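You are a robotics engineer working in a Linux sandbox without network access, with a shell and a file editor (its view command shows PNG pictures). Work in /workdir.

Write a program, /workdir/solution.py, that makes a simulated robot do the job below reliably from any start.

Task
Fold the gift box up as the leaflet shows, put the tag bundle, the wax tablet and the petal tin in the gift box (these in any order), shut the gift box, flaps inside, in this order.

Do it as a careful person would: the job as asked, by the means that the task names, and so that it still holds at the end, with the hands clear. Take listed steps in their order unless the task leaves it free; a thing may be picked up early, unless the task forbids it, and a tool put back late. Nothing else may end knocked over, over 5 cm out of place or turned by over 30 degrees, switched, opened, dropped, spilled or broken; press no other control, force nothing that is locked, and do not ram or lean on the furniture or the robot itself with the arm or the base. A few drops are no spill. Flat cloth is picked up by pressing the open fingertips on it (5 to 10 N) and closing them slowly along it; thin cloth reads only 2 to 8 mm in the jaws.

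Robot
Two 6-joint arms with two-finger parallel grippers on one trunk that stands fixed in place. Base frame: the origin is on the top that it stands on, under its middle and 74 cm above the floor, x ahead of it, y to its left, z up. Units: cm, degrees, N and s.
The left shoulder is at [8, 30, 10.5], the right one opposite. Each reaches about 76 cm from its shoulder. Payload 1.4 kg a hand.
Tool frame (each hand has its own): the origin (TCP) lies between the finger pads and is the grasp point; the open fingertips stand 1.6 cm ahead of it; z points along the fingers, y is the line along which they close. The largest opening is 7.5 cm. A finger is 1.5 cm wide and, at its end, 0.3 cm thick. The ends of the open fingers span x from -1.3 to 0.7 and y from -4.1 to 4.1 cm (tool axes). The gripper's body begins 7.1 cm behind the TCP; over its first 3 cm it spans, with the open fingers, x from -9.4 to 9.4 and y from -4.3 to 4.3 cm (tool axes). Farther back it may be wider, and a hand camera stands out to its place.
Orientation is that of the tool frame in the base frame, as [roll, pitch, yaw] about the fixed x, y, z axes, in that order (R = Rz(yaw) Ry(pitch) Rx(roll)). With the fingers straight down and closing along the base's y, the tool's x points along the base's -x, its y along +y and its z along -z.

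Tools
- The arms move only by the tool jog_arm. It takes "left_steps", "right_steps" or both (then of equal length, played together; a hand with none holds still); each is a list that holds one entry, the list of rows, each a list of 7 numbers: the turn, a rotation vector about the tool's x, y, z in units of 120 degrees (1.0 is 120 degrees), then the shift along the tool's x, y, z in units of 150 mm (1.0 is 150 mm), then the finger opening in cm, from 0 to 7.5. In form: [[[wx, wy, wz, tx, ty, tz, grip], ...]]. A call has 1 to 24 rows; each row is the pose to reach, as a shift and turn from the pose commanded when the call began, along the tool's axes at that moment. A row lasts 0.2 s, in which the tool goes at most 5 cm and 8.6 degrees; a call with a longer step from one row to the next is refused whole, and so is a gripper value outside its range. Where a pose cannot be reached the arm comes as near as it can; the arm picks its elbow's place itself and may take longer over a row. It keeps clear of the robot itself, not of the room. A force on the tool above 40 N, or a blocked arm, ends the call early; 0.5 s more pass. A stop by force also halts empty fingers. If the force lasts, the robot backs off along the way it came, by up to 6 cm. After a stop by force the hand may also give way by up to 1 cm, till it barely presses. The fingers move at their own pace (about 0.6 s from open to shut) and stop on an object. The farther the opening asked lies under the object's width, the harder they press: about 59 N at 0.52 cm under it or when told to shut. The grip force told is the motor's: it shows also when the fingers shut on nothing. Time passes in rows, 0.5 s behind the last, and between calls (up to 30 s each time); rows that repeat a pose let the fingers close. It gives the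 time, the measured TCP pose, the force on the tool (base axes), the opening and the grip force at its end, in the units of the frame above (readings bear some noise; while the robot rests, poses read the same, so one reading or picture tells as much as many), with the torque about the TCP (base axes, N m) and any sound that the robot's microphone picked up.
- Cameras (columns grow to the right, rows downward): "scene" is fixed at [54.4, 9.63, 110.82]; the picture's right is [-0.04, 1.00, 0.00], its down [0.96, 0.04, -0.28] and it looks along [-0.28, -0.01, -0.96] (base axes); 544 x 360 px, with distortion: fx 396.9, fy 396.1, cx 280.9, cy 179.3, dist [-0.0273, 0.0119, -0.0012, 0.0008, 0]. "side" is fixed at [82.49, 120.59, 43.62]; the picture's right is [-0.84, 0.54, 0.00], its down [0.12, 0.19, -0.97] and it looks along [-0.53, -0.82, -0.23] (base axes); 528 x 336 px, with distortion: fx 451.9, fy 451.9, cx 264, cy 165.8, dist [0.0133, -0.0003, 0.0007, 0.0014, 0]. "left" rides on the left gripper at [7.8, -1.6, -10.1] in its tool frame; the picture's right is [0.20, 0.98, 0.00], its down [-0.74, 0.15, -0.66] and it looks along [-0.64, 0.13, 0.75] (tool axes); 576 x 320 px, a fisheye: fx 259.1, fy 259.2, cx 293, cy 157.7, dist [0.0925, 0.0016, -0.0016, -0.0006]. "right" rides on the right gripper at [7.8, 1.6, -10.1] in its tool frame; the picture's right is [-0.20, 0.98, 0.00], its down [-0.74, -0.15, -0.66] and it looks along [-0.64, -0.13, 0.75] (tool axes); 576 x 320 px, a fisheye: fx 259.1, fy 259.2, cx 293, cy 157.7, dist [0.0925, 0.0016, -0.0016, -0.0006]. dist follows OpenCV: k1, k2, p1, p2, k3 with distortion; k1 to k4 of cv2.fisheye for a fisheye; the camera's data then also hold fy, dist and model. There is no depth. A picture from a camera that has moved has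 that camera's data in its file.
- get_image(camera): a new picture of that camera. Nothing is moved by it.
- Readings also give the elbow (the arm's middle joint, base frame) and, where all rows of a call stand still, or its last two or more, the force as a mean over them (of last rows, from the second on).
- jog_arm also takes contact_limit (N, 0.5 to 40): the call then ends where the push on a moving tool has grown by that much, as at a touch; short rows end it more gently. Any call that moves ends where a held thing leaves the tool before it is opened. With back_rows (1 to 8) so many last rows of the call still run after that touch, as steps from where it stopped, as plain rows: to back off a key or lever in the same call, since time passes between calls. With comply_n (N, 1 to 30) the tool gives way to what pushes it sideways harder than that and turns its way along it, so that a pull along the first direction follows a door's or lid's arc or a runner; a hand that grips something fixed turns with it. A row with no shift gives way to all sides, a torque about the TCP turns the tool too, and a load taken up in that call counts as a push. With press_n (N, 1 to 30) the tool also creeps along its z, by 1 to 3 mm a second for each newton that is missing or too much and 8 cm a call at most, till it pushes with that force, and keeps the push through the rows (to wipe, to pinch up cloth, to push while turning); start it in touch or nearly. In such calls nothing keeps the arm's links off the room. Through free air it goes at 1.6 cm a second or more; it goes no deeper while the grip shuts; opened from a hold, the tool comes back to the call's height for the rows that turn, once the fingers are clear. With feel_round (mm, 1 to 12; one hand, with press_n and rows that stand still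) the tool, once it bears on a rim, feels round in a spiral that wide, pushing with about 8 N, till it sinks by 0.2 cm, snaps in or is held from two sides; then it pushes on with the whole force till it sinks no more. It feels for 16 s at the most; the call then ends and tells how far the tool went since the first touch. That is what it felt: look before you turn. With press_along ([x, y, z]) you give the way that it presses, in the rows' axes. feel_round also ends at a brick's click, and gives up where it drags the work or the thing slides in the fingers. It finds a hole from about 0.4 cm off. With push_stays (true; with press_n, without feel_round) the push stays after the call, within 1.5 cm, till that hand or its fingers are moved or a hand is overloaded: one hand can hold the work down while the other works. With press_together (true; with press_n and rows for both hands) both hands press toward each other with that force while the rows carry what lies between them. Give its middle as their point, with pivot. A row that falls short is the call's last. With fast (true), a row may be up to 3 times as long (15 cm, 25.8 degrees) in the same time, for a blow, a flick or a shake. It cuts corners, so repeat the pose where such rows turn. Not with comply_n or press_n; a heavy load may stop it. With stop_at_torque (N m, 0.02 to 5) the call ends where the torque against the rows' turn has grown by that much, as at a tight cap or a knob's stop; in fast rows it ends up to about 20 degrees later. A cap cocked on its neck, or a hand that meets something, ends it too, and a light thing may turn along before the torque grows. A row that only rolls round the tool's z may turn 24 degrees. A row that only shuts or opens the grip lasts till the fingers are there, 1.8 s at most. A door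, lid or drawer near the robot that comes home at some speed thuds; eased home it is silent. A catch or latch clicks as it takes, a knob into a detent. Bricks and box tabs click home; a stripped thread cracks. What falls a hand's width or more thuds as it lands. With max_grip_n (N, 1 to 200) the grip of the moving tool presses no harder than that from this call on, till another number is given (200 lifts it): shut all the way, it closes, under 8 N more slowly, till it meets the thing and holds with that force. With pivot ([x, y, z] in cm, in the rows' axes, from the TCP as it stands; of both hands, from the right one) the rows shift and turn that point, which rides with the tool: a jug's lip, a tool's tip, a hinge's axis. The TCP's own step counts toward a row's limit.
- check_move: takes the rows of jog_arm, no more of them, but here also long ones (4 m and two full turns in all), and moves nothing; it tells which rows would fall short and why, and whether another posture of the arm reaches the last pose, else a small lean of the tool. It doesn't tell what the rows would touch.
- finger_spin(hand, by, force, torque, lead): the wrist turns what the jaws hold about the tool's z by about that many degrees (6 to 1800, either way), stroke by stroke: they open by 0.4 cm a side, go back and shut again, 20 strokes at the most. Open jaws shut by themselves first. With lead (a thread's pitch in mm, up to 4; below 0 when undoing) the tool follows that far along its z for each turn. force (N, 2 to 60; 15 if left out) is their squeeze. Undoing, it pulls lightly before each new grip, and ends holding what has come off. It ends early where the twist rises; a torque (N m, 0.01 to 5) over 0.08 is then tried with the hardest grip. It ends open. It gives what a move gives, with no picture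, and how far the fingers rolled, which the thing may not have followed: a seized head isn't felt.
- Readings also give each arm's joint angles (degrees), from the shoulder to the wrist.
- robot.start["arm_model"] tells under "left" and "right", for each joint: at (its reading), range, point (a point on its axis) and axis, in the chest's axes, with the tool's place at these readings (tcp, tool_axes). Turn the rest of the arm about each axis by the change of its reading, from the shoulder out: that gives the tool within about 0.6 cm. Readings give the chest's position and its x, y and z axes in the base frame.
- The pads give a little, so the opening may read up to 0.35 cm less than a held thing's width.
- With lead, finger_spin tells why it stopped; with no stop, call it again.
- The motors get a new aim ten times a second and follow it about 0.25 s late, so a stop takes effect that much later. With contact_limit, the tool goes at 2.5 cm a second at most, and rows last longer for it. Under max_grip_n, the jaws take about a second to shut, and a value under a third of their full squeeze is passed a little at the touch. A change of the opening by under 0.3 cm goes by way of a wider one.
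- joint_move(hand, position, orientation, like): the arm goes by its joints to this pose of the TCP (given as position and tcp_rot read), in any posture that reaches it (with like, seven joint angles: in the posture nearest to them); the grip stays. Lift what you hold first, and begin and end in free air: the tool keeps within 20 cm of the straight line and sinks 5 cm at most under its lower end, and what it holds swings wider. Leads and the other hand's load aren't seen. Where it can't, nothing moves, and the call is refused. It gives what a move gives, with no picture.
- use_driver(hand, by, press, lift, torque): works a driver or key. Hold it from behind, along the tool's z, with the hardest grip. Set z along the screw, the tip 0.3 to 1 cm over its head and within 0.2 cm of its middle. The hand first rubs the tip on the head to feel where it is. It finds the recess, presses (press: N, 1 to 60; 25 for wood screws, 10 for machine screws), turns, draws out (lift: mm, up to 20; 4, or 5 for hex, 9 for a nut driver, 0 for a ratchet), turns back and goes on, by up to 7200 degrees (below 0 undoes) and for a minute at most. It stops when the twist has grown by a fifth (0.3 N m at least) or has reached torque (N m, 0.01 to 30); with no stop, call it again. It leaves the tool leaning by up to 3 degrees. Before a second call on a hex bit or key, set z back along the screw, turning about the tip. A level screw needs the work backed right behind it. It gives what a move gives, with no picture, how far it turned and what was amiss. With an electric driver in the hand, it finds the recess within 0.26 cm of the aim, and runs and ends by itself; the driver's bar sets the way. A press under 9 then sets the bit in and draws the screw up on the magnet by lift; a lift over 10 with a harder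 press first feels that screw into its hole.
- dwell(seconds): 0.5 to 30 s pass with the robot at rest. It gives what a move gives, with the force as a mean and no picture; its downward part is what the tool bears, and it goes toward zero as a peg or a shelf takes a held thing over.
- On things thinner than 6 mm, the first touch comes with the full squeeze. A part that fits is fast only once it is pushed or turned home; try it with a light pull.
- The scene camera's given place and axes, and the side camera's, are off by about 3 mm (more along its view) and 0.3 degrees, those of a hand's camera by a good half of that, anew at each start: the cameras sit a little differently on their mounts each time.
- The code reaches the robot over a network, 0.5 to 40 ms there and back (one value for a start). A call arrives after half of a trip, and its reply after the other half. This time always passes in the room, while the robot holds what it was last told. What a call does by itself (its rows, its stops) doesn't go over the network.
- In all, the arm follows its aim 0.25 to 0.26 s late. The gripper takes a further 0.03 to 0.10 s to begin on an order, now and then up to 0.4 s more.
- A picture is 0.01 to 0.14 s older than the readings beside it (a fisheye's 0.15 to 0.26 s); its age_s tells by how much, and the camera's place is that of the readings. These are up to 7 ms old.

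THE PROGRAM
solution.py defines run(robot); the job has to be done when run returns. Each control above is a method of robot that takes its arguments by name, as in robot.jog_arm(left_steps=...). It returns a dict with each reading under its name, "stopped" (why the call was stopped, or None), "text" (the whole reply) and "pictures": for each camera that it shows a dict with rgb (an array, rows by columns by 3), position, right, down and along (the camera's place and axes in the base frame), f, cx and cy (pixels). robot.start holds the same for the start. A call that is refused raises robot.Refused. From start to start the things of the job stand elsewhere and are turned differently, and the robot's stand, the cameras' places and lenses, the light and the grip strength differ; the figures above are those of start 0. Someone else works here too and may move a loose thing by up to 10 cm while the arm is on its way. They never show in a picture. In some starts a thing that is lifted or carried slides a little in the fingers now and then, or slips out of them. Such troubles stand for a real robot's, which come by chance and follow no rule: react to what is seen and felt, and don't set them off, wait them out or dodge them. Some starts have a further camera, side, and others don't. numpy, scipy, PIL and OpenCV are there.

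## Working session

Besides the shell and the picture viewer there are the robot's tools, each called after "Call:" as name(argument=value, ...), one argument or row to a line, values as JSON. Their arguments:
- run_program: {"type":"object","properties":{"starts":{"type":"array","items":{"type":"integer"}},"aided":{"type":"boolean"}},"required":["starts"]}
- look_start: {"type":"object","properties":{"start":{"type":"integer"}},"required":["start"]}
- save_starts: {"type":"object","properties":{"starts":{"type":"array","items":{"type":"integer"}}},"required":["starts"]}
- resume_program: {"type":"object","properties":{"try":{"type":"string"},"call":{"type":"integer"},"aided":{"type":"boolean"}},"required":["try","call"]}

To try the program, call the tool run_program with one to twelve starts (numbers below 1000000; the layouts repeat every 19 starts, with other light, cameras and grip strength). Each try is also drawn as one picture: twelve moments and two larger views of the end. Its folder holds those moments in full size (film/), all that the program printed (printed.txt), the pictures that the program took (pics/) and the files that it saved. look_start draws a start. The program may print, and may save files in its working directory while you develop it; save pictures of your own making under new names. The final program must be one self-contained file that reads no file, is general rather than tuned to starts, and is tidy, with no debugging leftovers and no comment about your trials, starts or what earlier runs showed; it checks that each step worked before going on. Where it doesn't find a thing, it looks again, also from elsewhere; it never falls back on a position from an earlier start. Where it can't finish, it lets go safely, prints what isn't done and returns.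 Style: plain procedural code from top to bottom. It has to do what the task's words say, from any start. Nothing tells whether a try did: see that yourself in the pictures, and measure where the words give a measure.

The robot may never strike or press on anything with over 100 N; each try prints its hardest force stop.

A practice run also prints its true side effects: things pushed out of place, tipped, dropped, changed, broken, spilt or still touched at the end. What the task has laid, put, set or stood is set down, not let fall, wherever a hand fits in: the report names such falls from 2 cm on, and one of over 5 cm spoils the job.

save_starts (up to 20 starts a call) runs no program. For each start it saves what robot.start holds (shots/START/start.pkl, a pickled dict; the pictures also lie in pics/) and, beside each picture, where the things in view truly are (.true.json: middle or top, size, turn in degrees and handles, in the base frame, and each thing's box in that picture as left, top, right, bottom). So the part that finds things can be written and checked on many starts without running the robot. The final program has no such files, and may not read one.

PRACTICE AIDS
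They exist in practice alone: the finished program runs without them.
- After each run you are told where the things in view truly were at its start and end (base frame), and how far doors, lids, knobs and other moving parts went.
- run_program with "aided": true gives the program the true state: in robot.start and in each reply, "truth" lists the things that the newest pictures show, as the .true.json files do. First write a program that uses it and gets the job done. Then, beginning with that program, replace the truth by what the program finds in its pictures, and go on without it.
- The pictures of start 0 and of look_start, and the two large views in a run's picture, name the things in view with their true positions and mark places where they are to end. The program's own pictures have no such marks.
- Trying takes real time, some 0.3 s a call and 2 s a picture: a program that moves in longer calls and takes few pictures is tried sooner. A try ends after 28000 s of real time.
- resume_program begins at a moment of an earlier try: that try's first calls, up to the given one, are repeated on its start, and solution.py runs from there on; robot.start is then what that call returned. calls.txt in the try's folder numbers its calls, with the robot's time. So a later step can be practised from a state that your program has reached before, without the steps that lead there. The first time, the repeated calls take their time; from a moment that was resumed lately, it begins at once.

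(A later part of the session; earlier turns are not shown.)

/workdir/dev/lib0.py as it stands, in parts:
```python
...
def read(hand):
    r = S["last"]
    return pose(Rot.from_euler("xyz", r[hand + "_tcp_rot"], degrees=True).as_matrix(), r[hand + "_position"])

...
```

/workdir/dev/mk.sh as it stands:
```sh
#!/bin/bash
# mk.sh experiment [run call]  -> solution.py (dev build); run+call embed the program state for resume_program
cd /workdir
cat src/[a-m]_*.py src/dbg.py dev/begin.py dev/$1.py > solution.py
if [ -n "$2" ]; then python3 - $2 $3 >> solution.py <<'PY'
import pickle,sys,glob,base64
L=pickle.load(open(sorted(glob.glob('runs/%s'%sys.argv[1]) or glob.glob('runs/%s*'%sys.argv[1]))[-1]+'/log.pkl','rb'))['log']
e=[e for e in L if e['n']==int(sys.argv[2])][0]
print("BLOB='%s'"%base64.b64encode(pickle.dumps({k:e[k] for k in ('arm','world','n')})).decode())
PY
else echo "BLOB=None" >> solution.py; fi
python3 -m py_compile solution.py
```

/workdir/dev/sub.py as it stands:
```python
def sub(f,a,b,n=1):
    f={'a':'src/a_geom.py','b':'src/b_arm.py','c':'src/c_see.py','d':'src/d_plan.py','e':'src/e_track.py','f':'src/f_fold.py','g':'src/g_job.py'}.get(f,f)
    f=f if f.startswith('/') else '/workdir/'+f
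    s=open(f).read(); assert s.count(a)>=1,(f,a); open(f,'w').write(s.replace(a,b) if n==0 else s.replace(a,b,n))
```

```bash
cd /workdir; cat src/g_job.py
```

```text
# ---------------------------------------------------------------- steps
# A step has the ways to make it, notes what it is expected to bring about, and tells whether it is made.

SLOTS = {"tag bundle": [(-0.2, 5.0, 0), (0.7, 4.6, 0)], "wax tablet": [(-0.2, -5.5, 0), (1.2, -5.3, 0)], "petal tin": [(-0.2, -0.5, 90)]}


def folding(label, result, least, ways, *arguments, handy=2.8):
    """A fold is made once the angles named in its expected result add up to `least`."""
    return {"label": label, "ways": lambda: ways(*arguments), "loose": list(result), "handy": handy,
            "expect": lambda: WORLD.update(folds={**WORLD["folds"], **result}),
            "made": lambda: sum(WORLD["folds"][name] for name in result) >= least}


def shifting(goal):
    ways = ways_to_carry if is_tray() else ways_to_drag
    return {"label": "move the box within reach", "ways": lambda: ways(goal), "expect": lambda: move_box(goal), "loose": ["box"],
            "made": lambda: is_near(WORLD["box"], {"pose": goal}), "handy": 3.0}


def putting(name, label, goals, made, means):
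    def expect():
        WORLD["things"] = {**WORLD["things"], **{name: goal for _, goal in goals()[:1]}}

    return {"label": label, "ways": lambda: (way for ways in means for way in ways(name, goals())), "expect": expect, "loose": [name],
            "made": made, "handy": 3.0}


def packing(name):
    def is_packed():
        x, y, _ = apply(inverse(WORLD["box"]) @ WORLD["things"][name], filling(name)[:, :3]).T
        return -5.5 < x.min() and x.max() < 4.5 and np.abs(y).max() < 8

    def slots():
        beside_it = [apply(inverse(WORLD["box"]), WORLD["things"][other][:3, 3])[1] for other in THINGS if other != name and is_inside(other)]
        places = [(-0.2, np.mean(beside_it) - 0.25, 90)] if name == "petal tin" and len(beside_it) > 1 else SLOTS[name]
        return [(0.3 * k, WORLD["box"] @ shifted(CARD * UP) @ on_table(*place)) for k, place in enumerate(places) if stands_safely()]

    return putting(name, "put the %s in" % name, slots, is_packed, [ways_to_put])


def parking(name, ground):
    return putting(name, "move the %s aside" % name, lambda: free_spots(name, ground, 5),
                   lambda: is_inside(name) or cdist(ground, footprint(name)).min() > 2.4, [ways_to_put, ways_to_slide])


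def fetching(name):
    return putting(name, "get the %s into the open" % name, lambda: free_spots(name, swept_ground(WORLD["box"]), max(0, cramp(WORLD["things"][name]) - 2)),
                   lambda: True, [ways_to_put, ways_to_slide])


TRAY = [folding("raise a side", {("side", s): 83}, 68, ways_to_raise_side, s) for s in (1, -1)] \
    + [dict(folding("turn an ear in", {(ear, s): 81}, least, ways_to_turn_ear, (ear, s)), loose=[("side", s), (ear, s)])
       for s in (1, -1) for ear, least in (("front ear", 66), ("back ear", 76))] \
    + [folding("raise the front wall", {"front": 52, "top": 1}, 38, ways_to_raise_front),
       folding("crease the front wall's top", {"top": 47, "inner": 6}, 36, ways_to_crease_top),
       dict(folding("lock the inner wall", {"front": 89, "top": 84, "inner": 95}, 0, ways_to_roll_wall),
            made=is_tray, loose=["front", "top", "inner", ("back ear", 1), ("back ear", -1)])]
BACK = [folding("raise the back wall", {"back": 48, "lid": 0}, 30, ways_to_raise_back)]
TABS = dict(TRAY[-1], label="press the tabs home", ways=ways_to_press_home, loose=["front", "top", "inner"])
LID = [folding("turn a wing in", {("wing", s): 84}, 74, ways_to_turn_wing, s) for s in (1, -1)] \
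    + [folding("turn the flap in", {"flap": 70}, 48, ways_to_turn_flap)]
SHUT = [folding("shut the lid", {"back": 87, "lid": 93}, 169, ways_to_shut, handy=1.5)]


def set_bounds(pictures):
    """The room behind, right and left that is known to be free: up to a wall that is seen, far out where the floor is seen,
    and otherwise what the robot and the things take up."""
    balls = np.vstack([arm_balls(hand, ARM[hand]["home"], WIDE) + [0, 0, 0, 1.5] for hand in HANDS]
                      + [[*ARM[hand]["points"][0], 9] for hand in HANDS] + [[*T[:3, 3], 10] for T in WORLD["things"].values()] + [[0, 0, 0, 9]])
    ahead, aside, _ = apply(inverse(WORLD["table"]), balls[:, :3]).T
    taken = {s: (s * aside + balls[:, 3]).max() for s in (-1, 1)}
    sides = [s * (most + 50 if WORLD["open"][s] else (find_wall(pictures, s) or most + 1) - 1) for s, most in taken.items()]
    WORLD["bounds"] = ((ahead - balls[:, 3]).min(), *sides)


def footprint(name, spot=None):
    return apply(WORLD["things"][name] if spot is None else spot, filling(name)[:, :3])[:, :2]


def cramp(spot):
    """How many cm nearer to the mast, an arm's foot or a wall, and farther back, a spot is than a hand would like."""
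    place, aside, (_, right, left) = spot[:2, 3], (inverse(WORLD["table"]) @ spot)[1, 3], WORLD["bounds"]
    near = max(0, 17 - np.linalg.norm(place + [2, 0]), *(21 - np.linalg.norm(place - ARM[hand]["points"][0][:2]) for hand in HANDS))
    return near + max(0, right + 13 - aside, aside + 13 - left) + max(0, 8 - place[0], abs(place[1]) - 24 - place[0]) / 3


def free_spots(name, ground, most):
    """The best few spots for a thing, with their costs: surely on the table, clear of that ground and of the other things, and cramped so much at most."""
    start, spots = WORLD["things"][name], []
    known = apply(inverse(WORLD["table"]), [0 * UP, *(T[:3, 3] for T in WORLD["things"].values()), *(ARM[hand]["points"][0] for hand in HANDS)])
    taken = np.vstack([ground] + [footprint(other) for other in THINGS if other != name])
    for way, azimuth in itertools.product((3.5, 6, 9, 13, 18, 25, 35, 50), range(0, 360, 15)):
        spot = shifted(way * heading(azimuth)) @ start
        (ahead, aside, _), clearance = apply(inverse(WORLD["table"]), spot[:3, 3]), cdist(taken, footprint(name, spot)).min()
        if known[:, 0].min() < ahead < -5.5 and known[:, 1].min() - 2.5 < aside < known[:, 1].max() + 2.5 and clearance > 3.5 and cramp(spot) <= most:
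            spots.append((way / 40 + cramp(spot) / 4 + 4 / min(clearance, 12) - 0.4, spot))
    spots.sort(key=lambda spot: spot[0])
    return [spot for k, spot in enumerate(spots) if all(np.linalg.norm(spot[1] - other) > 2 for _, other in spots[:k])][:8]


def stands_at_edge():
    """Poses of the blank with its front over the table's edge, the handiest first."""
    middle = apply(inverse(WORLD["table"]), [20, 0, 0])[1]
    return [WORLD["table"] @ shifted([-2, middle + aside, 0]) for aside in (0, 1.5, -1.5, 4, -4, 7, -7, 11, -11)]


def stands_on_table():
    """Poses of the tray on the table that it can be taken to without touching the mast, the handiest first."""
    points = np.vstack(list(box_points(np.eye(4), WORLD["folds"]).values()))
    wide = 1 if WORLD["open"][1] or not WORLD["open"][-1] else -1
    handy = [(23, -9, -90), (22, -11, -103), (21, -8, -90), (23, -4, -82), (22, -3, -120), (22, -5, -65), (19, -9, -105), (22, 4, -60)]
    others = list(itertools.product((20, 25), (-7, 0, 7), (0, -40, -85, -120)))
    for s, (x, y, yaw) in [(s, stand) for stands in (handy, others) for s in (wide, -wide) for stand in stands]:
        box = on_table(x, y * s, yaw * s)
        beyond = apply(inverse(WORLD["table"]) @ box, GRIDS["floor"])[:, 0].max()
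        if beyond < 2 and min(gap(carried(T, np.c_[points, 0 * points[:, 0]]), MAST) for T in on_the_way(box, 6)[1:]) > 0.5:
            yield box


def plan(step):
    return cheapest(map(choose, step["ways"]()))


def plan_from_here(step):
    """The best of a step's plans that begin where the hands are."""
    ways = ({hand: [option for option in options[hand] if is_near(aimed(hand), option[1][0])] for hand in options} for options in step["ways"]())
    return cheapest(map(choose, ways))


def swept_ground(goal):
    """The points of the table that the box passes low over on its way to a goal."""
    points = np.vstack(list(box_points(np.eye(4), WORLD["folds"]).values()))
    return np.vstack([apply(box, points[points[:, 2] < 4])[:, :2] for box in on_the_way(goal, 8)])


def clearing(goal):
    """The steps that move aside what lies in the box's way to a goal."""
    return [step for step in (parking(name, swept_ground(goal)) for name in THINGS) if not step["made"]()]


def state():
    return {key: WORLD[key] for key in ("box", "folds", "things")}


def rehearse(given, steps):
    """The costs of as many of the steps as could be made in a row, once the given ones are made."""
    real, costs = state(), []
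    for step in given:
        step["expect"]()
    for step in steps:
        cost = plan(step)[0]
        if cost >= IMPOSSIBLE:
            break
        costs.append(cost / step["handy"])
        step["expect"]()
    WORLD.update(real)
    return costs


def stand_cost(goal, steps):
    """What the steps would cost with the box standing there: more for things that must give way, and for steps that can't be made."""
    moves = [] if goal is WORLD["box"] else clearing(goal) + [shifting(goal)]
    costs = rehearse(moves, steps)
    ahead = rehearse([], moves) if costs else []
    if costs: print("   rehearse", goal[:2, 3], "%.0f" % yaw_of(goal), np.round(ahead, 1), np.round(costs, 1))  # DEV
    if not costs or len(ahead) < len(moves):
        return np.inf
    return 1.8 * max(costs + ahead) + 0.6 * np.mean(costs) + 0.8 * len(moves[1:]) + 3 * (1 - len(costs) / len(steps)) ** 0.5


def relocate(stands, steps):
    """Take the box to the stand that suits the steps best, if there is one."""
    cost, goal = cheapest((stand_cost(box, steps), box) for box in itertools.chain([WORLD["box"]], stands()))
    if cost < np.inf and goal is not WORLD["box"]:
        make(clearing(goal))
        attempt(shifting(goal))


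# ---------------------------------------------------------------- carrying steps out

def retire():
    """Both hands go to where they wait, the higher one first."""
    hands = sorted(HANDS, key=lambda hand: -aimed(hand)[2, 3])
    done = any(all([reach(hand, rest_stop(hand), np.inf) for hand in hands]) for _ in range(3))
    for hand in HANDS:
        ARM[hand]["slack"] = np.zeros(6)
    return done


def views(hand, count):
    """Stops with ample room from which a hand's camera sees the box, in postures as unlike each other as can be."""
    chance, shape = np.random.default_rng(0), box_shape()
    target = apply(WORLD["box"], [-3, 0, shape[0].maxes[2]])
    R, distances = Rotation.from_quat(chance.normal(size=(9000, 4))).as_matrix(), chance.uniform(20, 38, 9000)
    sights = np.outer(distances, [-0.35, 0, 0.94]) + ARM[hand]["mount"][:3, 3]
    tools = pose(R, target + chance.normal(0, [3, 3, 0], (9000, 3)) - np.einsum("nij,nj->ni", R, sights))
    qs = joints_for(hand, tools)
    good = (room(hand, qs) > 12) & (np.abs(qs[:, 0]) < 80) & (tools[:, 2, 3] > target[2] + 9) & (tools[:, 2, 2] < -0.5)
    options = [(distance / 100, [stop(T, WIDE, shape=shape)]) for distance, T in zip(distances[good], tools[good])]
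    stops = [path[0] for cost, path in shortlist(hand, options, 16 * count) if cost < 1.5]
    postures, chosen = np.array([joints_for(hand, point["pose"]) * [1, 1, 1, 1, 1, 0.6] for point in stops]), [0] * bool(stops)
    while len(chosen) < min(count, len(stops)):
        chosen.append(cdist(postures, postures[chosen]).min(1).argmax())
    return [stops[k] for k in sorted(chosen, key=lambda k: postures[k, 5])]


def tour(hand, stops, camera):
    """A camera's pictures with the hand at each of the stops that it can get to."""
    retire()
    return [look(camera) for point in stops if shortlist(hand, [(0, [dict(point, shape=box_shape())])], 1) and reach(hand, point)]


def look_round(count):
    """Pictures by each hand from so many sides of the box, and of the scene with each arm swung aside and with both at rest."""
    pictures = [picture for hand in HANDS for picture in tour(hand, views(hand, count), hand)]
    pictures += [picture for hand in HANDS for picture in tour(hand, [rest_stop(hand, 70)], "scene")]
    retire()
    return pictures + [look("scene")]


def look_aside():
    """Pictures by each hand of the table beyond its arm, which hides it from the scene's camera."""
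    return [picture for hand in HANDS for picture in tour(hand, [rest_stop(hand, 12, (-35, 32, -5, 33, 98))], hand)]


def examine(pictures, loose, other):
    """Take stock from these pictures and the scene's; failing that, look again from elsewhere."""
    return observe(pictures + [look("scene")], loose, other) or observe(look_round(2), loose, other) \
        or observe(look_aside() + look_round(1), loose, other)


def back_out(hand, path):
    """Stop pushing, take what has been lifted back the way it came, let go and draw the fingers back."""
    poses, width = [aimed(hand)], WORLD["readings"][hand + "_width"]
    grip = min(WIDE, width + 1.5 * (width > ARM[hand]["grip"] + 0.04))
    if "lifts" in path[0] and width > ARM[hand]["grip"] + 0.4:
        reached = np.argmin([np.linalg.norm(point["pose"] - poses[0]) + 0.6 * k for k, point in enumerate(path[2:])])
        poses = [point["pose"] for point in path[reached + 2:1:-1]]
    follow({hand: [stop(T, ARM[hand]["grip"], step=1.0) for T in poses]}, rest=1)
    T = aimed(hand)
    follow({hand: [stop(T, grip)]}, rest=2)
    for way in (-5 * T[:3, 2], 5 * UP, -3 * T[:3, 2], 3 * UP):
        if follow({hand: [stop(shifted(way) @ T, grip, step=1.0), stop(shifted(1.5 * way + 2 * UP) @ T, grip, step=1.0)]}):
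            break


def shut_lid(paths):
    """Plough the lid over, tuck its flap in till it is seen to be behind the front wall, and only then press the lid home."""
    behind, ahead = paths

    def run_rows(rows):
        return work({behind: lid_path(paths[behind][0]["stance"], rows), ahead: front_path(paths[ahead][0]["stance"], rows)})

    going = work({hand: path[:4 + len(PLOUGHING)] for hand, path in paths.items()})
    for _ in range(3):
        if going and run_rows(TUCKING):
            WORLD["folds"] = {**WORLD["folds"], "back": 90, "lid": 88, "flap": 88}
            observe([look(ahead), look(behind), look("scene")], ["lid", "flap"], WORLD["folds"])
            if WORLD["folds"]["lid"] > 80 and WORLD["folds"]["flap"] > 75:
                return run_rows(PRESSING)
        going = going and run_rows(LIFTING)
    return False


def perform(paths):
    """Run the working hand's path, while the other waits, holds the box down, or runs its own in step."""
    worker, helper = paths
    if len(paths[helper]) == len(paths[worker]):
        return shut_lid(paths) if "stance" in paths[worker][0] else work(paths)
    if len(paths[helper]) == 1:
        return work({worker: paths[worker]}, max_grip_n=paths[worker][0].get("squeeze", 25))
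    return follow({helper: paths[helper]}) and work({worker: paths[worker]}, max_grip_n=200) and follow({helper: paths[helper][-2::-1]})


def shun(paths):
    """Note that these paths have failed."""
    for hand, path in paths.items():
        ARM[hand]["failed"] = [*ARM[hand]["failed"], inverse(WORLD["box"]) @ path[0]["pose"]]


def approach(step, limit):
    """Bring the hands to a step, look again from there and plan it anew. Gives that plan, if one costs about the limit at most."""
    for _ in range(4):
        cost, paths = plan(step)
        show(step["label"], cost, paths)  # DEV
        if cost >= limit:
            break
        there = retire() and all(reach(hand, paths[hand][0]) for hand in reversed(paths))
        pictures = [look(hand) for hand in paths if len(paths[hand]) > 1]
        if examine(pictures, [name for name in step["loose"] if name in THINGS], WORLD["folds"]) and there:
            for picture in pictures:
                ARM[picture["camera"]]["slack"] = picture["slack"]
            true_cost, true_paths = plan_from_here(step)
            if true_cost > cost + 0.7: show("  anew", true_cost, true_paths)  # DEV
            if true_cost < min(cost + 2, IMPOSSIBLE):
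                return true_paths
        shun(paths)
    retire()
    return None


def attempt(step, limit=IMPOSSIBLE):
    """Run a step and look at what came of it. False if there is no way to do it, or its outcome isn't made out."""
    paths = approach(step, limit)
    if not paths:
        return False
    before, busy = state(), [hand for hand in paths if len(paths[hand]) > 1]
    WORLD["clicks"] *= is_tray()
    performed, other = perform(paths), before["folds"]
    step["expect"]()
    if not performed:
        print("   FAILED")  # DEV
        other = WORLD["folds"]
        WORLD.update(before)
        for hand in busy:
            back_out(hand, paths[hand])
    pictures = [look(hand) for hand in busy]
    retire()
    seen = examine(pictures, step["loose"], other)
    tell("after " + step["label"], full=True)  # DEV
    shun(paths)
    if step["made"]():
        for hand in HANDS:
            ARM[hand]["failed"] = []
    if not seen:
        raise Unfinished("could not see what came of trying to " + step["label"])
    return True


def get_at(steps, stands):
    """Attempt the first of the steps. Where that isn't handy, its thing is first slid into the open, or the box moved."""
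    names, limit = [name for name in THINGS if name in steps[0]["loose"]], steps[0]["handy"]
    for more in range(3):
        fetches = [fetching(name) for name in names if more or cramp(WORLD["things"][name]) > 3.5]
        if attempt(steps[0], limit + more) or any(map(attempt, fetches)) and attempt(steps[0], limit + more):
            return True
        relocate(stands, fetches * (more == 1) + steps)
    return attempt(steps[0])


def make(steps, stands=list):
    """Make the steps in their order, each till it is seen to be made."""
    tries = [0] * len(steps)
    while due := [k for k, step in enumerate(steps) if not step["made"]()]:
        step, tries[due[0]] = steps[due[0]], tries[due[0]] + 1
        if tries[due[0]] > 4 or not get_at([steps[k] for k in due], stands):
            raise Unfinished("could not " + step["label"])


# ---------------------------------------------------------------- the job

def calibrate():
    """Look at the flat blank from all round, to learn where the hands truly are. Gives the pictures once they all agree."""
    for _ in range(3):
        pictures = look_round(6)
        search_box(pictures[-1:], range(-180, 180, 15))
        fit_calibration(pictures)
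        print("cal", len(pictures), np.array([outline_share([picture]) for picture in pictures]), ARM["left"]["errors"][:9], ARM["right"]["errors"][:9])  # DEV
        cameras = [picture["camera"] for picture in pictures]
        if min(map(cameras.count, HANDS)) > 2 and all(outline_share([picture]) > 0.5 for picture in pictures):
            return pictures
        for hand in HANDS:
            set_errors(hand, np.zeros(15))
    raise Unfinished("could not make out the flat gift box")


def survey(robot):
    """Find the blank, the table's edge and the things."""
    WORLD.update(robot=robot, readings=dict(robot.start), slip=np.zeros(6), box=np.eye(4), folds=dict.fromkeys(FOLDS, 0.0), things={}, clicks=0)
    for hand in HANDS:
        set_up_arm(hand, robot.start)
    scene = develop(robot.start["pictures"]["scene"], "scene")
    search_box([scene], range(-180, 180, 15))
    WORLD["table"], WORLD["open"] = find_table(scene)
    set_bounds([scene])
    pictures = calibrate()
    for name in THINGS:
        if not (find_thing(pictures[::-1], name, 65) or find_thing(look_aside() + look_round(1), name, 65)):
            raise Unfinished("could not find the " + name)
    checked(pictures, list(THINGS), dict(WORLD), WORLD["folds"], True)  # DEV
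    set_bounds(pictures)


def seat_tabs():
    """Press the front wall's tabs home till both have clicked. A wall that springs open at that is locked anew."""
    for _ in range(3):
        get_at([TABS], stands_on_table)
        if is_tray() and WORLD["clicks"] > 1:
            break
        make(TRAY[-1:], stands_at_edge)


def pack():
    """Put the oblong things in, the handier first, or failing that the other, and the tin between them. Gives those steps."""
    oblong = sorted(("tag bundle", "wax tablet"), key=lambda name: cramp(WORLD["things"][name]))
    steps = [packing(name) for name in (*oblong, "petal tin")]
    try:
        make(steps, stands_on_table)
    except Unfinished:
        make([steps[1], steps[0], steps[2]], stands_on_table)
    return steps


def run(robot):
    try:
        survey(robot)
        make(TRAY, stands_at_edge)
        seat_tabs()
        make(BACK, stands_on_table)
        seat_tabs()
        make(LID, stands_on_table)
        seat_tabs()
        make(pack() + LID + SHUT, stands_on_table)
        print("Done: the gift box is folded, packed and shut.")
    except Unfinished as reason:
        print("Not done: %s." % reason)
```

```bash
cd /workdir; cat src/f_fold.py
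```

```text
# ---------------------------------------------------------------- ways to fold
# Each of the ways_to_... yields alternatives: for the working hand and then the other, a list of (cost, path) options.

FRONT_WALL = ["inner", "top", "front", ("front ear", 1), ("front ear", -1)]


def at_box(R, place, grip=0.0, push=(0, 0, 0), step=2.0, point=TIP, **more):
    """A stop given in the box's frame."""
    return stop(WORLD["box"] @ placed(R, place, point), grip, WORLD["box"][:3, :3] @ push, step, **more)


def beside(point, shift, grip=None, **more):
    """A stop without push, shifted along the box's axes from another."""
    T = shifted(WORLD["box"][:3, :3] @ shift) @ point["pose"]
    return stop(T, point["grip"] if grip is None else grip, **more)


def nearest_first(place):
    """The hands in the order of their distance from a place."""
    return sorted(HANDS, key=lambda hand: np.linalg.norm((place - ARM[hand]["points"][0])[:2]))


def across(s, lean, pitch=0.0):
    """The fingers down and closing along the box's x, the camera toward side s, leaning to that side and pitched forward."""
    return turn([0, 1, 0], pitch) @ facing(heading(-90 * s, 90 - lean), heading(90 * s))


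def leanings(hand, place, dips=(75, 62, 50)):
    """Orientations in the box's frame round the one that comes naturally to a hand at that place."""
    away = np.asarray(place, float)[:2] - apply(inverse(WORLD["box"]), ARM[hand]["points"][0])[:2]
    azimuth = np.degrees(np.arctan2(away[1], away[0]))
    return [facing(heading(azimuth + swerve, dip), heading(azimuth + swerve, dip + 90)) @ turn(UP, roll)
            for dip in dips for swerve in (-80, -40, 0, 40, 80) for roll in (-110, -80, -45, 0, 45, 80, 110)]


def rest_stop(hand, swung=0, posture=(-15, 0, -5, 0, 0)):
    """Where a hand waits, raised and swung inward by so many degrees."""
    return stop(true_pose(hand, ARM[hand]["home"] + [swung, *posture]), ARM[hand]["grip"])


def resting(hand):
    return [(0, [rest_stop(hand)]), (0.4, [rest_stop(hand, -20)])]


def overhang(place):
    """How far a place on the box lies beyond the table's edge."""
    return apply(inverse(WORLD["table"]) @ WORLD["box"], [*place, 0])[0]


def stands_safely():
    return max(map(overhang, PANELS["floor"][3])) < 3.5


def holding(hand, places, folds):
    """Options for pressing the card on the table with the shut fingertips while the box goes through folds."""
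    flat = ["floor", "back", "lid"] if WORLD["folds"]["back"] < 10 else ["floor"]
    now, later = box_shape(touched=flat), swept(folds, flat)
    for place in places:
        if overhang(place) < -0.8:
            for R in leanings(hand, place):
                yield 0.0, [at_box(R, [*place, 7], shape=now), at_box(R, [*place, CARD + 0.1], step=1.0, shape=now),
                            at_box(R, [*place, CARD], push=-22 * UP, shape=later)]


def stages(*folds):
    """The box's folds in small steps through the given changes."""
    marks = list(itertools.accumulate(folds, lambda done, more: {**done, **more}, initial=WORLD["folds"]))[1:]
    steps = marks[:1]
    for a, b in zip(marks, marks[1:]):
        count = 1 + int(sum(abs(b[name] - a[name]) for name in b) / 21)
        steps += [{name: a[name] * (1 - t) + b[name] * t for name in b} for t in np.linspace(0, 1, count + 1)[1:]]
    return steps


def on_the_way(goal, count):
    """Poses of the box from where it stands to a goal."""
    return [WORLD["box"] @ nudge(between(WORLD["box"], goal) * t) for t in np.linspace(0, 1, count + 1)]


def ways_to_drag(goal):
    """Both hands press on the flat blank and slide it; they go a little farther, since the fingertips creep on it."""
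    options = {hand: [] for hand in HANDS}
    shape = box_shape(touched=[name for name, T in panel_poses(WORLD["folds"]).items() if T[2, 2] > 0.98])
    for hand, (x, y) in itertools.product(HANDS, ((-1, 7.5), (-4.5, 7.5), (-2, 3.5), (-15, 7.5))):
        place = [x, y * SIDE[hand], CARD]
        tips = [apply(box, place) for box in on_the_way(goal, 3)]
        tips[-1] += 0.05 * (tips[-1] - tips[0])
        push = 4 * unit(tips[-1] - tips[0]) - 10 * UP
        for R in leanings(hand, place, (85, 74, 62)):
            poses = [placed(WORLD["box"][:3, :3] @ R, tip, TIP) for tip in tips]
            path = [stop(poses[0], 0, step=1.0, shape=shape), stop(poses[0], 0, push * UP, rest=0)]
            path += [stop(T, 0, push, 0.7, insist=np.array([6, 6, 0])) for T in poses[1:] + 3 * poses[-1:]]
            path += [stop(poses[-1], 0, push * UP), stop(poses[-1], 0)]
            cost = (7.5 - y - x) / 12 + 6 * (1 + R[2, 2]) + max(0, -R[2, 0])
            options[hand].append((cost, [beside(path[0], 5 * UP), *path, beside(path[-1], 5 * UP)]))
    yield options


def ways_to_raise_side(s):
    """A fingertip goes under the side where it overhangs the table, and bends it up and well over."""
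    folds = stages({}, {("side", s): 140})
    arc = [(FLANK + 3.2 * heading(angle)[0], CARD / 2 + 3.2 * heading(angle)[1], inward, down, 0.5) for angle, inward, down in
           ((0, 0, -1), (30, 1, -2), (60, 2, -1.5), (90, 3, 0), (115, 3, 1.5), (135, 3, 4), (142, 5, 7), (110, 0, 0), (80, 0, 0))]
    way = [(15, 6, 0, 0, 2), (15, 1.6, 0, 0, 1.5), (15, -2.8, 0, 0, 1.5), (12.3, -2.8, 0, 0, 1), *arc, (11.5, 3.3, 0, 0, 1), (11.5, 7, 0, 0, 2)]
    for hand in (NEAR[s], NEAR[-s]) if overhang((3.0, 14 * s)) > 0 else ():
        options = []
        for swerve, dip in itertools.product((-40, -20, 0, 20, 40), (35, 45, 52)):
            R = facing(heading((swerve - 90) * s, dip), heading(180))
            path = [at_box(R, [4.4 + min(z, 0) * R[0, 2] / R[2, 2], y * s, z], 0, [0, -inward * s, -down], step) for y, z, inward, down, step in way]
            for point in path[4:9]:
                point.update(insist=4)
            path[10].update(rest=1, wait=30)
            options.append((abs(swerve) / 40 + abs(dip - 45) / 25, path))
        yield {hand: options, OTHER[hand]: holding(OTHER[hand], [(-1, -4 * s), (-4, -4 * s)], folds)}


def twisting(name, marks, grips, seconds):
    """Options for gripping a panel and carrying it through the folds of `marks`, holding the last but one for some seconds.
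    A grip is a cost, a place on the flat blank and the fingers' heading there."""
    folds, peak = stages(*marks), len(stages(*marks[:-1])) - 1
    poses = [WORLD["box"] @ panel_poses(each)[name] for each in folds]
    shapes = [box_shape(each, [name]) for each in folds]
    options, back, card = [], shifted([0, 0, -4.5]), (0.08, 0.6)
    now, shape = WORLD["box"] @ panel_poses(WORLD["folds"])[name], box_shape()
    for (cost, place, azimuth), flip in itertools.product(grips, (90, -90)):
        grip = placed(facing(heading(azimuth), heading(azimuth + flip)), [*place, CARD / 2], TIP)
        held = [stop(T @ grip, 0.0, step=1.0, shape=shape) for T, shape in zip(poses, shapes)]
        entry = placed(held[0]["pose"][:3, :3], apply(now @ grip, TIP), TIP)
        before = [stop(entry @ back, 4.0, shape=shape), stop(entry, 4.0, step=1.0, shape=shape, rest=1)]
        after = [dict(held[-1], grip=2.0, rest=1), dict(held[-1], pose=held[-1]["pose"] @ back, grip=2.0)]
        held[0].update(rest=2, width=card)
        held[peak].update(rest=2, width=card, wait=seconds)
        held[-1].update(rest=0)
        options.append((cost, before + held + after))
    return options


def ways_to_turn_ear(name):
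    """A hand grips the ear from above and turns it well past square; it may lean the side inward meanwhile."""
    s, end = name[1], 1 if name[0] == "front ear" else -1
    for lean, first, hand in itertools.product((0, 16), (0, 22), (NEAR[s], NEAR[-s])):
        marks = [{name: max(first, WORLD["folds"][name]), ("side", s): WORLD["folds"]["side", s] + lean}, {name: 140}, {name: 82}]
        grips = [((2 * lean + first + abs(slant)) / 100, (end * x, 11.2 * s), slant - 90 * s) for x in (8.5, 9.1) for slant in range(-45, 46, 15)]
        places = [(x, y * SIDE[hand]) for x, y in ((0, -5.5), (-3, -5.5), (-9, -5.5), (-15, -5.5), (-19, 0))]
        yield {hand: twisting(name, marks, grips, 15), OTHER[hand]: holding(OTHER[hand], places, stages(*marks))}


def ways_to_raise_front():
    """A finger slips under the overhanging front from the side and swings it upright."""
    folds = stages({}, {"front": 92})
    for hand in nearest_first(WORLD["box"][:3, 3]) if overhang((FRONT, 0)) > 0 else ():
        s, options, knuckle = SIDE[hand], [], np.array([0, 0, -1.6])
        for swerve, dip in itertools.product((0, 15, -15, 30), (30, 40)):
            R = facing(heading((swerve - 90) * s, dip), heading(180))
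            path = []
            for angle, y, force in ((-5, 13.5, 0), (-5, 8.75, 0), (0, 8.75, 0), (15, 8.75, 1), (30, 8.75, 2), (45, 8.75, 2), (60, 8.75, 2),
                                    (75, 8.75, 2), (86, 8.75, 2), (94, 8.75, 2), (60, 8.75, 0), (30, 8.75, 0), (30, 13.5, 0)):
                T = panel_poses({"front": angle})["front"]
                under = apply(T, [13.3, y * s, -np.interp(angle, [0, 45, 90], [1.7, 1.4, 0.6])])
                path.append(at_box(R, under, 0, force * T[:3, 2], 0.8 if path else 2, knuckle, **({"insist": 5} if force else {})))
            path[9].update(wait=10)
            above = at_box(R, [13.3, 13.5 * s, 8], point=knuckle)
            options.append((abs(swerve) / 60, [above, *path, above]))
        yield {hand: options, OTHER[hand]: holding(OTHER[hand], [(0.3, -4 * s), (-0.7, -4 * s)], folds)}


def ways_to_crease_top():
    """A hand grips the inner wall from above and tips it over. It pushes inward and down, so that the lower of the two creases gives."""
    for total, front in ((85, 68), (80, 65), (75, 60)):
        marks = [{"front": 86, "top": 2, "inner": 2}, {"front": 92, "top": 40, "inner": 10},
                 {"front": front, "top": total - 10, "inner": 10}, {"front": 58, "top": total / 2, "inner": 3}]
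        folds, count = stages(*marks), len(stages(*marks[:-1]))
        out = apply(panel_poses(WORLD["folds"])["inner"], [15.5, 0, 0])[0] - apply(panel_poses(folds[0])["inner"], [12.6, 0, 0])[0] - 1.3
        for hand in HANDS:
            s, options = SIDE[hand], []
            grips = [(abs(slant) / 100 + (85 - total) / 20, (12.6, y * s), 180 + slant * s) for slant in (-15, 0, 15, 30, 45) for y in (2, 5)]
            for cost, path in twisting("inner", marks, grips, 20):
                for point, fold in zip(path[2:], folds[:count]):
                    push = [np.interp(fold["front"], [75, 88], [0.5, 6]), 0, np.interp(fold["top"], [2, 30], [2, 6])]
                    point.update(push=-WORLD["box"][:3, :3] @ push, insist=2)
                entry = [beside(path[2], [out, 0, up], 6.0, step=1.0, shape=path[2]["shape"]) for up in (4.5, 0)]
                options.append((cost, [*entry, stop(path[2]["pose"], 2.0, -3 * WORLD["box"][:3, 0], 1.0, rest=1), *path[2:]]))
            yield {hand: options, OTHER[hand]: holding(OTHER[hand], [(-3, -4 * s), (-1, -4 * s), (-2, -6 * s)], folds)}


def pressing_home(R, x, y, force, **more):
    """The shut fingertips press on the inner edge of the double front wall's top, which drives its tabs into their slots."""
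    return [at_box(R, [x, y, z], 0, -down * UP, rest=1, **more) for z, down in ((6, 0), (4.6, 0), (4.5, force), (4.6, 0))]


def ways_to_roll_wall():
    """One fingertip draws the inner wall over and presses it down, till the other can draw the front wall upright.
    The jaws then close on both walls, and slide down them to push the tabs home.
    Unless these click, the jaws slide down again, then more firmly, and at last press on the wall's top."""
    folds = stages({}, {"front": 90, "top": 70}, {"top": 90, "inner": 90})
    shape = box_shape(touched=FRONT_WALL)
    front, top, inner = (WORLD["folds"][name] for name in ("front", "top", "inner"))
    rise = np.clip(160 - top - inner, front, 90) - front
    spots = [apply(panel_poses({"front": front + share * rise, "top": top + more, "inner": inner})["inner"], [13.8, 0, 0])[::2]
             for share, more in ((0, 0), (0.25, 3), (0.73, 8), (1, 20))]
    (x, _, z), pull = apply(panel_poses({"front": front + rise})["front"], [10.55, 0, 0]), rise / 37
    way = [(spots[0][0] + 1.2, 10, 5, 0, 0), (*spots[0] + [1.2, 0.2], 5, 0, 0), (*spots[1], 5, pull, 0), (*spots[2], 5, 2 * pull, 0),
           (*spots[3], 5, 3 * pull, 2), (x - 3.5, min(z + 0.45, spots[3][1]), 4.6, 2 * pull, 6), (x - 3.1, z - 0.65, 3.7, 0, 8),
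           (3.3, 3.4, 3.4, 4 - 4 * pull, 8), (3.4, 2.8, 3.2, 0, 9), (3.7, 1.9, 2.8, 0, 9), (4.2, 1.4, 2.3, 0, 6), (4.7, 1.1, 1.7, 0, 3)]
    pinch = [(5.9, 1.2, 0.2, 0), (5.5, 1.2, 0.2, 0), (6.3, 1.2, 0.2, 0), (5.9, 1.2, 0.87, 0), (5.9, 0.7, 0.87, 12),
             (6.1, 0.5, 0.87, 18), (5.9, 0.6, 0.87, 0)]
    again = [(4.7, 1.1, 3.6, 0), (5.6, 1.1, 1.8, 0), *pinch, (5.9, 1, 1.5, 0), (5.9, 2.4, 1.5, -4), (5.9, 2.2, 0.78, 0), (5.9, 1.8, 0.78, 13),
             (5.9, 1.4, 0.78, 19), (6.1, 1.1, 0.78, 20), (5.7, 1.1, 0.78, 20), (5.9, 1.2, 0.78, 0)]
    for hand in nearest_first(WORLD["box"][:3, 3]):
        s, options = SIDE[hand], []
        for lean, y in itertools.product((0, 12, 24, 36), (0, 2 * s)):
            R = across(s, lean)
            path = [at_box(R, [x, y, z], grip, [-back, 0, -down], 0.8, TIP - R[0] * grip / 2, shape=shape) for x, z, grip, back, down in way]
            for k, point in enumerate(path[3:]):
                point.update(insist=np.array([1, 1, 6]) if k in (2, 3) else 6)
            path += [at_box(R, [x, y, z], grip, -down * UP, rest=1, width=(0.6, 2.2)) for x, z, grip, down in pinch]
            path += [at_box(R, [x, y, z], grip, -down * UP, rest=1, unless=2) for x, z, grip, down in again]
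            path += [at_box(R, [5.9, y, 1.3], 3.0, rest=1, shape=shape), at_box(R, [5.9, y, 7], 3.0, rest=0)]
            options.append((lean / 100 + abs(y) / 10, path + pressing_home(R, 5.75, y, 18, unless=2) + [at_box(R, [5.9, y, 9], 3.0)]))
        yield {hand: options, OTHER[hand]: holding(OTHER[hand], [(-3, -2 * s), (-3, -5 * s), (-1.5, -5 * s)], folds)}


def handling(motions, squeeze):
    """Options for gripping the double front wall and taking the tray through a motion: a cost, and poses with a downward push."""
    shape = box_shape(touched=FRONT_WALL)
    for (cost, motion), s, lean, y in itertools.product(motions, (1, -1), (0, 15, 30, 45), (0, 4)):
        grip = placed(across(s, lean), [5.9, y * s, 2.3], TIP)
        held = [stop(box @ grip, 0.3, -down * UP, 1.2) for box, down in motion]
        for point in (held[0], held[-1]):
            point.update(rest=2, width=(0.6, 1.5))
        before = [beside(held[0], 6 * UP, 3.0, shape=shape, lifts=True, squeeze=squeeze), beside(held[0], 0 * UP, 2.2, step=1.0, rest=1, shape=shape)]
        yield cost + lean / 100 + y / 10, before + held + [beside(held[-1], 0 * UP, 2.8, rest=2), beside(held[-1], 6 * UP, 2.8, step=1.2)]


def ways_to_carry(goal):
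    boxes = on_the_way(goal, 4)
    motion = [(box, 0) for box in [boxes[0], *(shifted(0.4 * UP) @ box for box in boxes), goal]]
    for hand in nearest_first(apply(goal, [FRONT, 0, 0])):
        yield {hand: handling([(0, motion)], 25), OTHER[hand]: resting(OTHER[hand])}


def ways_to_raise_back():
    """The tray is tipped over on its back wall, which the table holds flat, and comes back far enough ahead for the rising lid to clear the mast."""
    motions, clear = [], np.clip(32 + inverse(WORLD["box"])[0, 3], 0, 3.5) * np.repeat([0, 1, 0], [6, 4, 1])
    for top, ahead in itertools.product((90, 80, 70), (0, 3, 6)):
        angles = top * np.array([0, 0.15, 0.35, 0.55, 0.8, 1, 0.8, 0.55, 0.35, 0.15, 0])
        motion = [(WORLD["box"] @ shifted([x, 0, 0]) @ about([-FRONT, 0, CARD / 2], [0, -1, 0], angle), down)
                  for x, angle, down in zip(np.maximum(ahead * angles / 90, clear), angles, (0, 6, 10, 10, 10, 10, 1, 0, 0, 0, 0))]
        motions.append(((90 - top) / 12 + ahead / 10, motion))
    for hand in HANDS:
        options = list(handling(motions, 200))
        for _, path in options:
            path[7].update(rest=1, wait=30)
        yield {hand: options, OTHER[hand]: resting(OTHER[hand])}


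def ways_to_press_home():
    """Two firm presses seat the tabs fully. Where the front overhangs the table, the other hand holds the floor down meanwhile."""
    shape, options = box_shape(touched=FRONT_WALL), []
    for s, lean, y in itertools.product((1, -1), (0, 15, 30), (0, 2)):
        R = across(s, lean)
        above = at_box(R, [5.8, y * s, 8], shape=shape)
        options.append((lean / 50 + y / 10, [above, *(point for x in (5.9, 5.6) for point in pressing_home(R, x, y * s, 28, shape=shape)), above]))
    for hand in nearest_first(apply(WORLD["box"], [FRONT, 0, 0])):
        places = list(itertools.product((-4.5, -3.7), (-5, -2, 2, 5)))
        yield {hand: options, OTHER[hand]: holding(OTHER[hand], places, [{}]) if overhang((FRONT, 0)) > -2 else resting(OTHER[hand])}


def floor_places(y):
    return [(3, y), (0.5, y), (-2.5, y)]


def ways_to_turn_wing(s):
    """A hand grips the wing from the flap's end and turns it as far as it goes."""
    name = ("wing", s)
    for hand in nearest_first(apply(WORLD["box"], [-18, 10 * s, 0])):
        options = []
        for first in (20, 32):
            marks = [{name: max(first, WORLD["folds"][name])}, {name: 143}, {name: 88}]
            options += twisting(name, marks, [(first / 100, (-18, 10.9 * s), -slant * s) for slant in (8, 15, 21, 26)], 30)
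        yield {hand: options, OTHER[hand]: holding(OTHER[hand], floor_places(-3 * s), stages(*marks))}


def ways_to_turn_flap():
    """A hand grips the flap by its edge and turns it over while it lowers the lid."""
    back, lid = WORLD["folds"]["back"], WORLD["folds"]["lid"]
    for share, hand in itertools.product((0.75, 0.5, 0.25), nearest_first(apply(WORLD["box"], [-18, 0, 0]))):
        marks = [{"flap": max(20, WORLD["folds"]["flap"])}, {"flap": 126, "back": back * share, "lid": lid * share},
                 {"flap": 72, "back": back * 0.9, "lid": lid}]
        grips = [(abs(slant) / 100 + abs(y) / 20 + 1.5 - 2 * share, (-23.2, y), slant) for slant in range(-45, 46, 15) for y in (-4, 0, 4)]
        yield {hand: twisting("flap", marks, grips, 8), OTHER[hand]: holding(OTHER[hand], floor_places(3) + floor_places(-3), stages(*marks))}


# Shutting, row by row. The hand on the lid: the back wall's and the lid's angle, its opening, its push ahead and down.
# The hand in front: its place ahead and up, its push back and down. Last, what is done at that stop.
PLOUGHING = [(50, 0, 0, 0.5, 0, 6.6, 2.7, 0.5, 0, {"rest": 0}),
             (65, 1, 0, 1, 1, 6.6, 2.7, 1, 0, {"insist": 2}),
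             (78, 2, 0.8, 2, 1.5, 6.6, 2.7, 1.5, 0, {"insist": 2}),
             (90, 4, 1.6, 3, 2, 6.6, 2.7, 2.5, 0, {"insist": 3}),
             (90, 14, 2.4, 4.5, 2.5, 6.6, 2.7, 4, 0, {"insist": 4}),
             (90, 28, 3.2, 4.5, 3.5, 6.6, 2.7, 4, 0, {"insist": 5}),
             (90, 45, 4.2, 4.5, 4, 6.6, 2.7, 4, 0, {"insist": 5}),
             (90, 55, 5.5, 4.5, 4, 6.6, 2.7, 4, 0, {"insist": 5}),
             (90, 60, 6.8, 4, 4, 6.6, 2.7, 4, 0, {"insist": 5}),
             (90, 60, 6.8, 0.5, 4, 6.6, 2.7, 0, 0, {}),
             (90, 60, 6.6, 0.5, 4, 9, 3.5, 0, 0, {}),
             (90, 60, 6.6, 0.5, 4, 9, 9, 0, 0, {"insist": 3})]
TUCKING = [(90, 60, 6.6, 0.5, 4, 8.5, 6.3, 0, 0, {"insist": 3}),
           (90, 60, 6.6, 0.5, 4, 6.6, 6.3, 0, 0, {"insist": 3}),
           (90, 60, 6.6, 1.5, 4, 5.4, 6.2, 3, 0, {"insist": 3}),
           (90, 62, 6.6, 3, 5, 4.4, 5.8, 5, 0, {"insist": 3}),
           (90, 68, 6.6, 3, 7, 4.5, 4.8, 5, 1, {"insist": 3}),
           (90, 76, 6.6, 3, 12, 4.6, 4.7, 5, 1, {"insist": 3}),
           (90, 84, 6.6, 3, 17, 4.8, 4.7, 4, 1, {"insist": 3}),
           (90, 88, 6.6, 3, 19, 5.0, 4.8, 3, 0, {"insist": 3}),
           (90, 88, 6.6, 3, 7, 5.0, 4.8, 3, 0, {}),
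           (90, 88, 6.6, 0.5, 6, 7.5, 5.5, 0, 0, {}),
           (90, 88, 6.6, 0.5, 5, 9, 9, 0, 0, {"rest": 2})]
LIFTING = [(90, 56, 6.6, 0.5, 0, 9, 9, 0, 0, {"rest": 2})]
PRESSING = [(90, 92, 6.6, 0.5, 12, 9, 9, 0, 0, {"rest": 1, "wait": 30}),
            (90, 92, 6.6, 0, 0, 9, 9, 0, 0, {}),
            (84, 75, 7.5, 0, 0, 9, 9, 0, 0, {})]


def on_lid(stance, back, lid, along, off, grip=0.0, push=(0, 0, 0), **more):
    R = across(*stance, -np.interp(back + lid, [45, 80, 150, 180], [52, 33, 33, 13]))
    spot = apply(panel_poses({"back": back, "lid": lid})["lid"], [-10.55 - along, 0, -off])
    return at_box(R, spot, grip, push, 0.8, TIP + [0, np.sign(R[0, 1]) * (grip / 2 + 0.15), 0], stance=stance, **more)


def lid_path(stance, rows, bent=0.0):
    """One fingertip ploughs the lid over till the other stands behind the back wall.
    A lid that is soft from being bent is pushed near its crease, so that the back wall rises first."""
    return [on_lid(stance, back, max(lid, min(60, bent + lid / 4)), np.interp(lid, [28, 60], [np.interp(bent, [8, 30], [6, 1.5]), 6]), 0,
                   grip, [ahead, 0, -down], **more) for back, lid, grip, ahead, down, *_, more in rows]


def in_front(stance, x, z, back=0.0, down=0.0):
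    return at_box(across(*stance, 22), [x, 0, z], 0, [-back, 0, -down], 1.0, stance=stance)


def front_path(stance, rows):
    return [in_front(stance, *row[5:9]) for row in rows]


def ways_to_shut():
    """One hand brings the lid over, while the other backs the front wall, tucks the flap in and presses the lid home."""
    back, lid = WORLD["folds"]["back"], WORLD["folds"]["lid"]
    rows = [(max(back, first), *row) for first, *row in PLOUGHING] + TUCKING + PRESSING
    behind, ahead = [], []
    for stance in itertools.product((1, -1), (0, 15, 30)):
        path = [on_lid(stance, back, lid, along, off) for along, off in ((13, 3.5), (12, 3.5), (11, 3.3), (8, 1.5))] + lid_path(stance, rows, lid)
        path[0].update(shape=box_shape())
        behind.append((stance[1] / 40, path))
        ahead.append((stance[1] / 40, [in_front(stance, x, z) for x, z in ((9, 8), (8, 2.7), (6.6, 2.7), (6.6, 2.7))] + front_path(stance, rows)))
    for hand in nearest_first(apply(WORLD["box"], [-18, 0, 0])) if stands_safely() else ():
        yield {hand: behind, OTHER[hand]: ahead}


def ways_to_put(name, goals):
    """A hand grips a thing across its width, carries it round its own base, no higher than it must, and sets it down at one of the goals."""
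    start, (length, width, _), shape = WORLD["things"][name], THINGS[name], box_shape(touched=["floor"])
    for hand in nearest_first(start[:3, 3]):
        base, options = complex(*ARM[hand]["points"][0][:2]), []

        def polar(T):
            away = complex(*T[:2, 3]) - base
            return np.array([abs(away), np.angle(away, deg=True), (yaw_of(T) - np.angle(away, deg=True)) % 360])

        for (cost, goal), flip, end, lean in itertools.product(goals, range(0, 360, 180 if length > width else 45), (0, 180), (0, 15, -12, 30, -24, 45)):
            first, last = start @ on_table(0, 0, flip), goal @ on_table(0, 0, end)
            way = [on_table(base.real, base.imag, swung) @ on_table(radius, 0, rolled) for radius, swung, rolled in np.linspace(polar(first), polar(last), 9)]
            above = [shifted(np.interp(shape[0].query(T[:3, 3] + HEIGHT * UP)[0], [9, 13], [5.3, 2.6]) * UP) @ T for T in way]
            R = facing(heading(180, 90 - lean), heading(0))
            grip = placed(R, [0, 0, 0.4 + 0.6 * abs(R[2, 2]) + 0.8 * abs(R[2, 0])], [-0.25, 0, 1.0])
            tight, gripped = width - 1.2, {"rest": 2, "width": (width - 0.6, width + 0.4)}
            path = [stop(shifted(6 * UP) @ first @ grip, WIDE, thing=name, lifts=True), stop(first @ grip, min(WIDE, width + 2.5), step=1.0, rest=1),
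                    dict(stop(first @ grip, tight, **gripped), rest=7), *(stop(T @ grip, tight, load=T) for T in above),
                    stop(shifted(0.8 * UP) @ last @ grip, tight, step=1.0), stop(last @ grip, tight, -2 * UP, 0.4, **gripped),
                    stop(last @ grip, width + 0.5, rest=2), stop(shifted(7 * UP) @ last @ grip, width + 0.5, step=1.0)]
            path[-5].update(gripped)
            options.append((cost + abs(lean) / 50 + np.abs(polar(first) - polar(last))[2] / 600, [dict(point, shape=shape) for point in path]))
        yield {hand: options, OTHER[hand]: resting(OTHER[hand])}


def ways_to_slide(name, goals):
    """The shut fingertips press lightly on a thing's middle, or else on its leading rim, and draw it along the table to one of the goals."""
    start, shape = WORLD["things"][name], box_shape()
    for hand in nearest_first(start[:3, 3]):
        options = []
        for (cost, goal), share, R in itertools.product(goals, (0, 1), leanings(hand, apply(inverse(WORLD["box"]), start[:3, 3]), (115, 100, 80, 60))):
            way = unit((goal - start)[:3, 3])
            rim = max(apply(start, filling(name)[:, :3] + 0.9 * UP), key=lambda spot: spot @ way - abs(np.cross(spot - start[:3, 3], way)[2]) / 2)
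            touch = placed(WORLD["box"][:3, :3] @ R, share * rim + (1 - share) * apply(start, THINGS[name][2] * UP) - 0.4 * way, TIP)
            drawn = [stop(T @ inverse(start) @ touch, 0, 2.5 * way - 7 * UP, 0.7, load=T) for T in np.linspace(start, goal, 4)[1:]]
            path = [stop(touch, 0, step=1.0), stop(touch, 0, -7 * UP, rest=0), *drawn, dict(drawn[-1], push=-7 * UP, rest=1), stop(drawn[-1]["pose"], 0)]
            options.append((cost + share, [dict(point, shape=shape) for point in [beside(path[0], 5 * UP, thing=name), *path, beside(path[-1], 5 * UP)]]))
        yield {hand: options, OTHER[hand]: resting(OTHER[hand])}
```

```bash
cd /workdir; cp -r src src_ctx13; python3 - <<'E'
exec(open('/workdir/dev/sub.py').read())
sub('f', "for x in (5.9, 5.6) for point", "for x in (5.95, 5.75) for point")
E
dev/mk.sh x56 066_start63 318; cat dev/d.sh dev/e.sh; cat dev/dryall.sh dev/drysum.sh; (nohup dev/dryall.sh > /dev/null 2>&1 &)
```

```text
cat /workdir/runs/$(ls /workdir/runs | tail -1)/diag.txt | tr '\n' '~' | sed 's/~   ff/ ff/g' | tr '~' '\n' | cut -c1-${W:-170}
sh /workdir/dev/d.sh | sed -E 's/(FE|BE|S|W)[+-]=[0-9]+ ?//g; s/box\([^)]*\) //; s/([ (-])0\.([0-9])/\1.\2/g; s/ the / /g' | cut -c1-${W:-110}
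#!/bin/bash
export OMP_NUM_THREADS=1 OPENBLAS_NUM_THREADS=1; cd /workdir; mkdir -p /tmp/dry; rm -f /tmp/dry/*
echo ${@:-$(seq 0 18)} | tr ' ' '\n' | xargs -P2 -I{} sh -c 'python3 dev/dry.py {} > /tmp/dry/{}.txt 2>&1'
for f in $(ls /tmp/dry/*.txt | sort -V); do grep -v '^==' $f | sed -E 's/ +rehearse.*//' | tr -d '\n' | sed -E 's/(raise a side|turn an ear in|raise front wa|crease front w|lock inner wal) [012]\.[0-9][lr]; //g; s/move box withi/mv/g; s/turn a wing in/W/g; s/turn flap in/F/g; s/raise back wal/B/g; s/ bundle?| tablet?| tin ?//g; s/Done: the gift.*shut\./DONE /' | cut -c1-${W:-420}; echo; done
```

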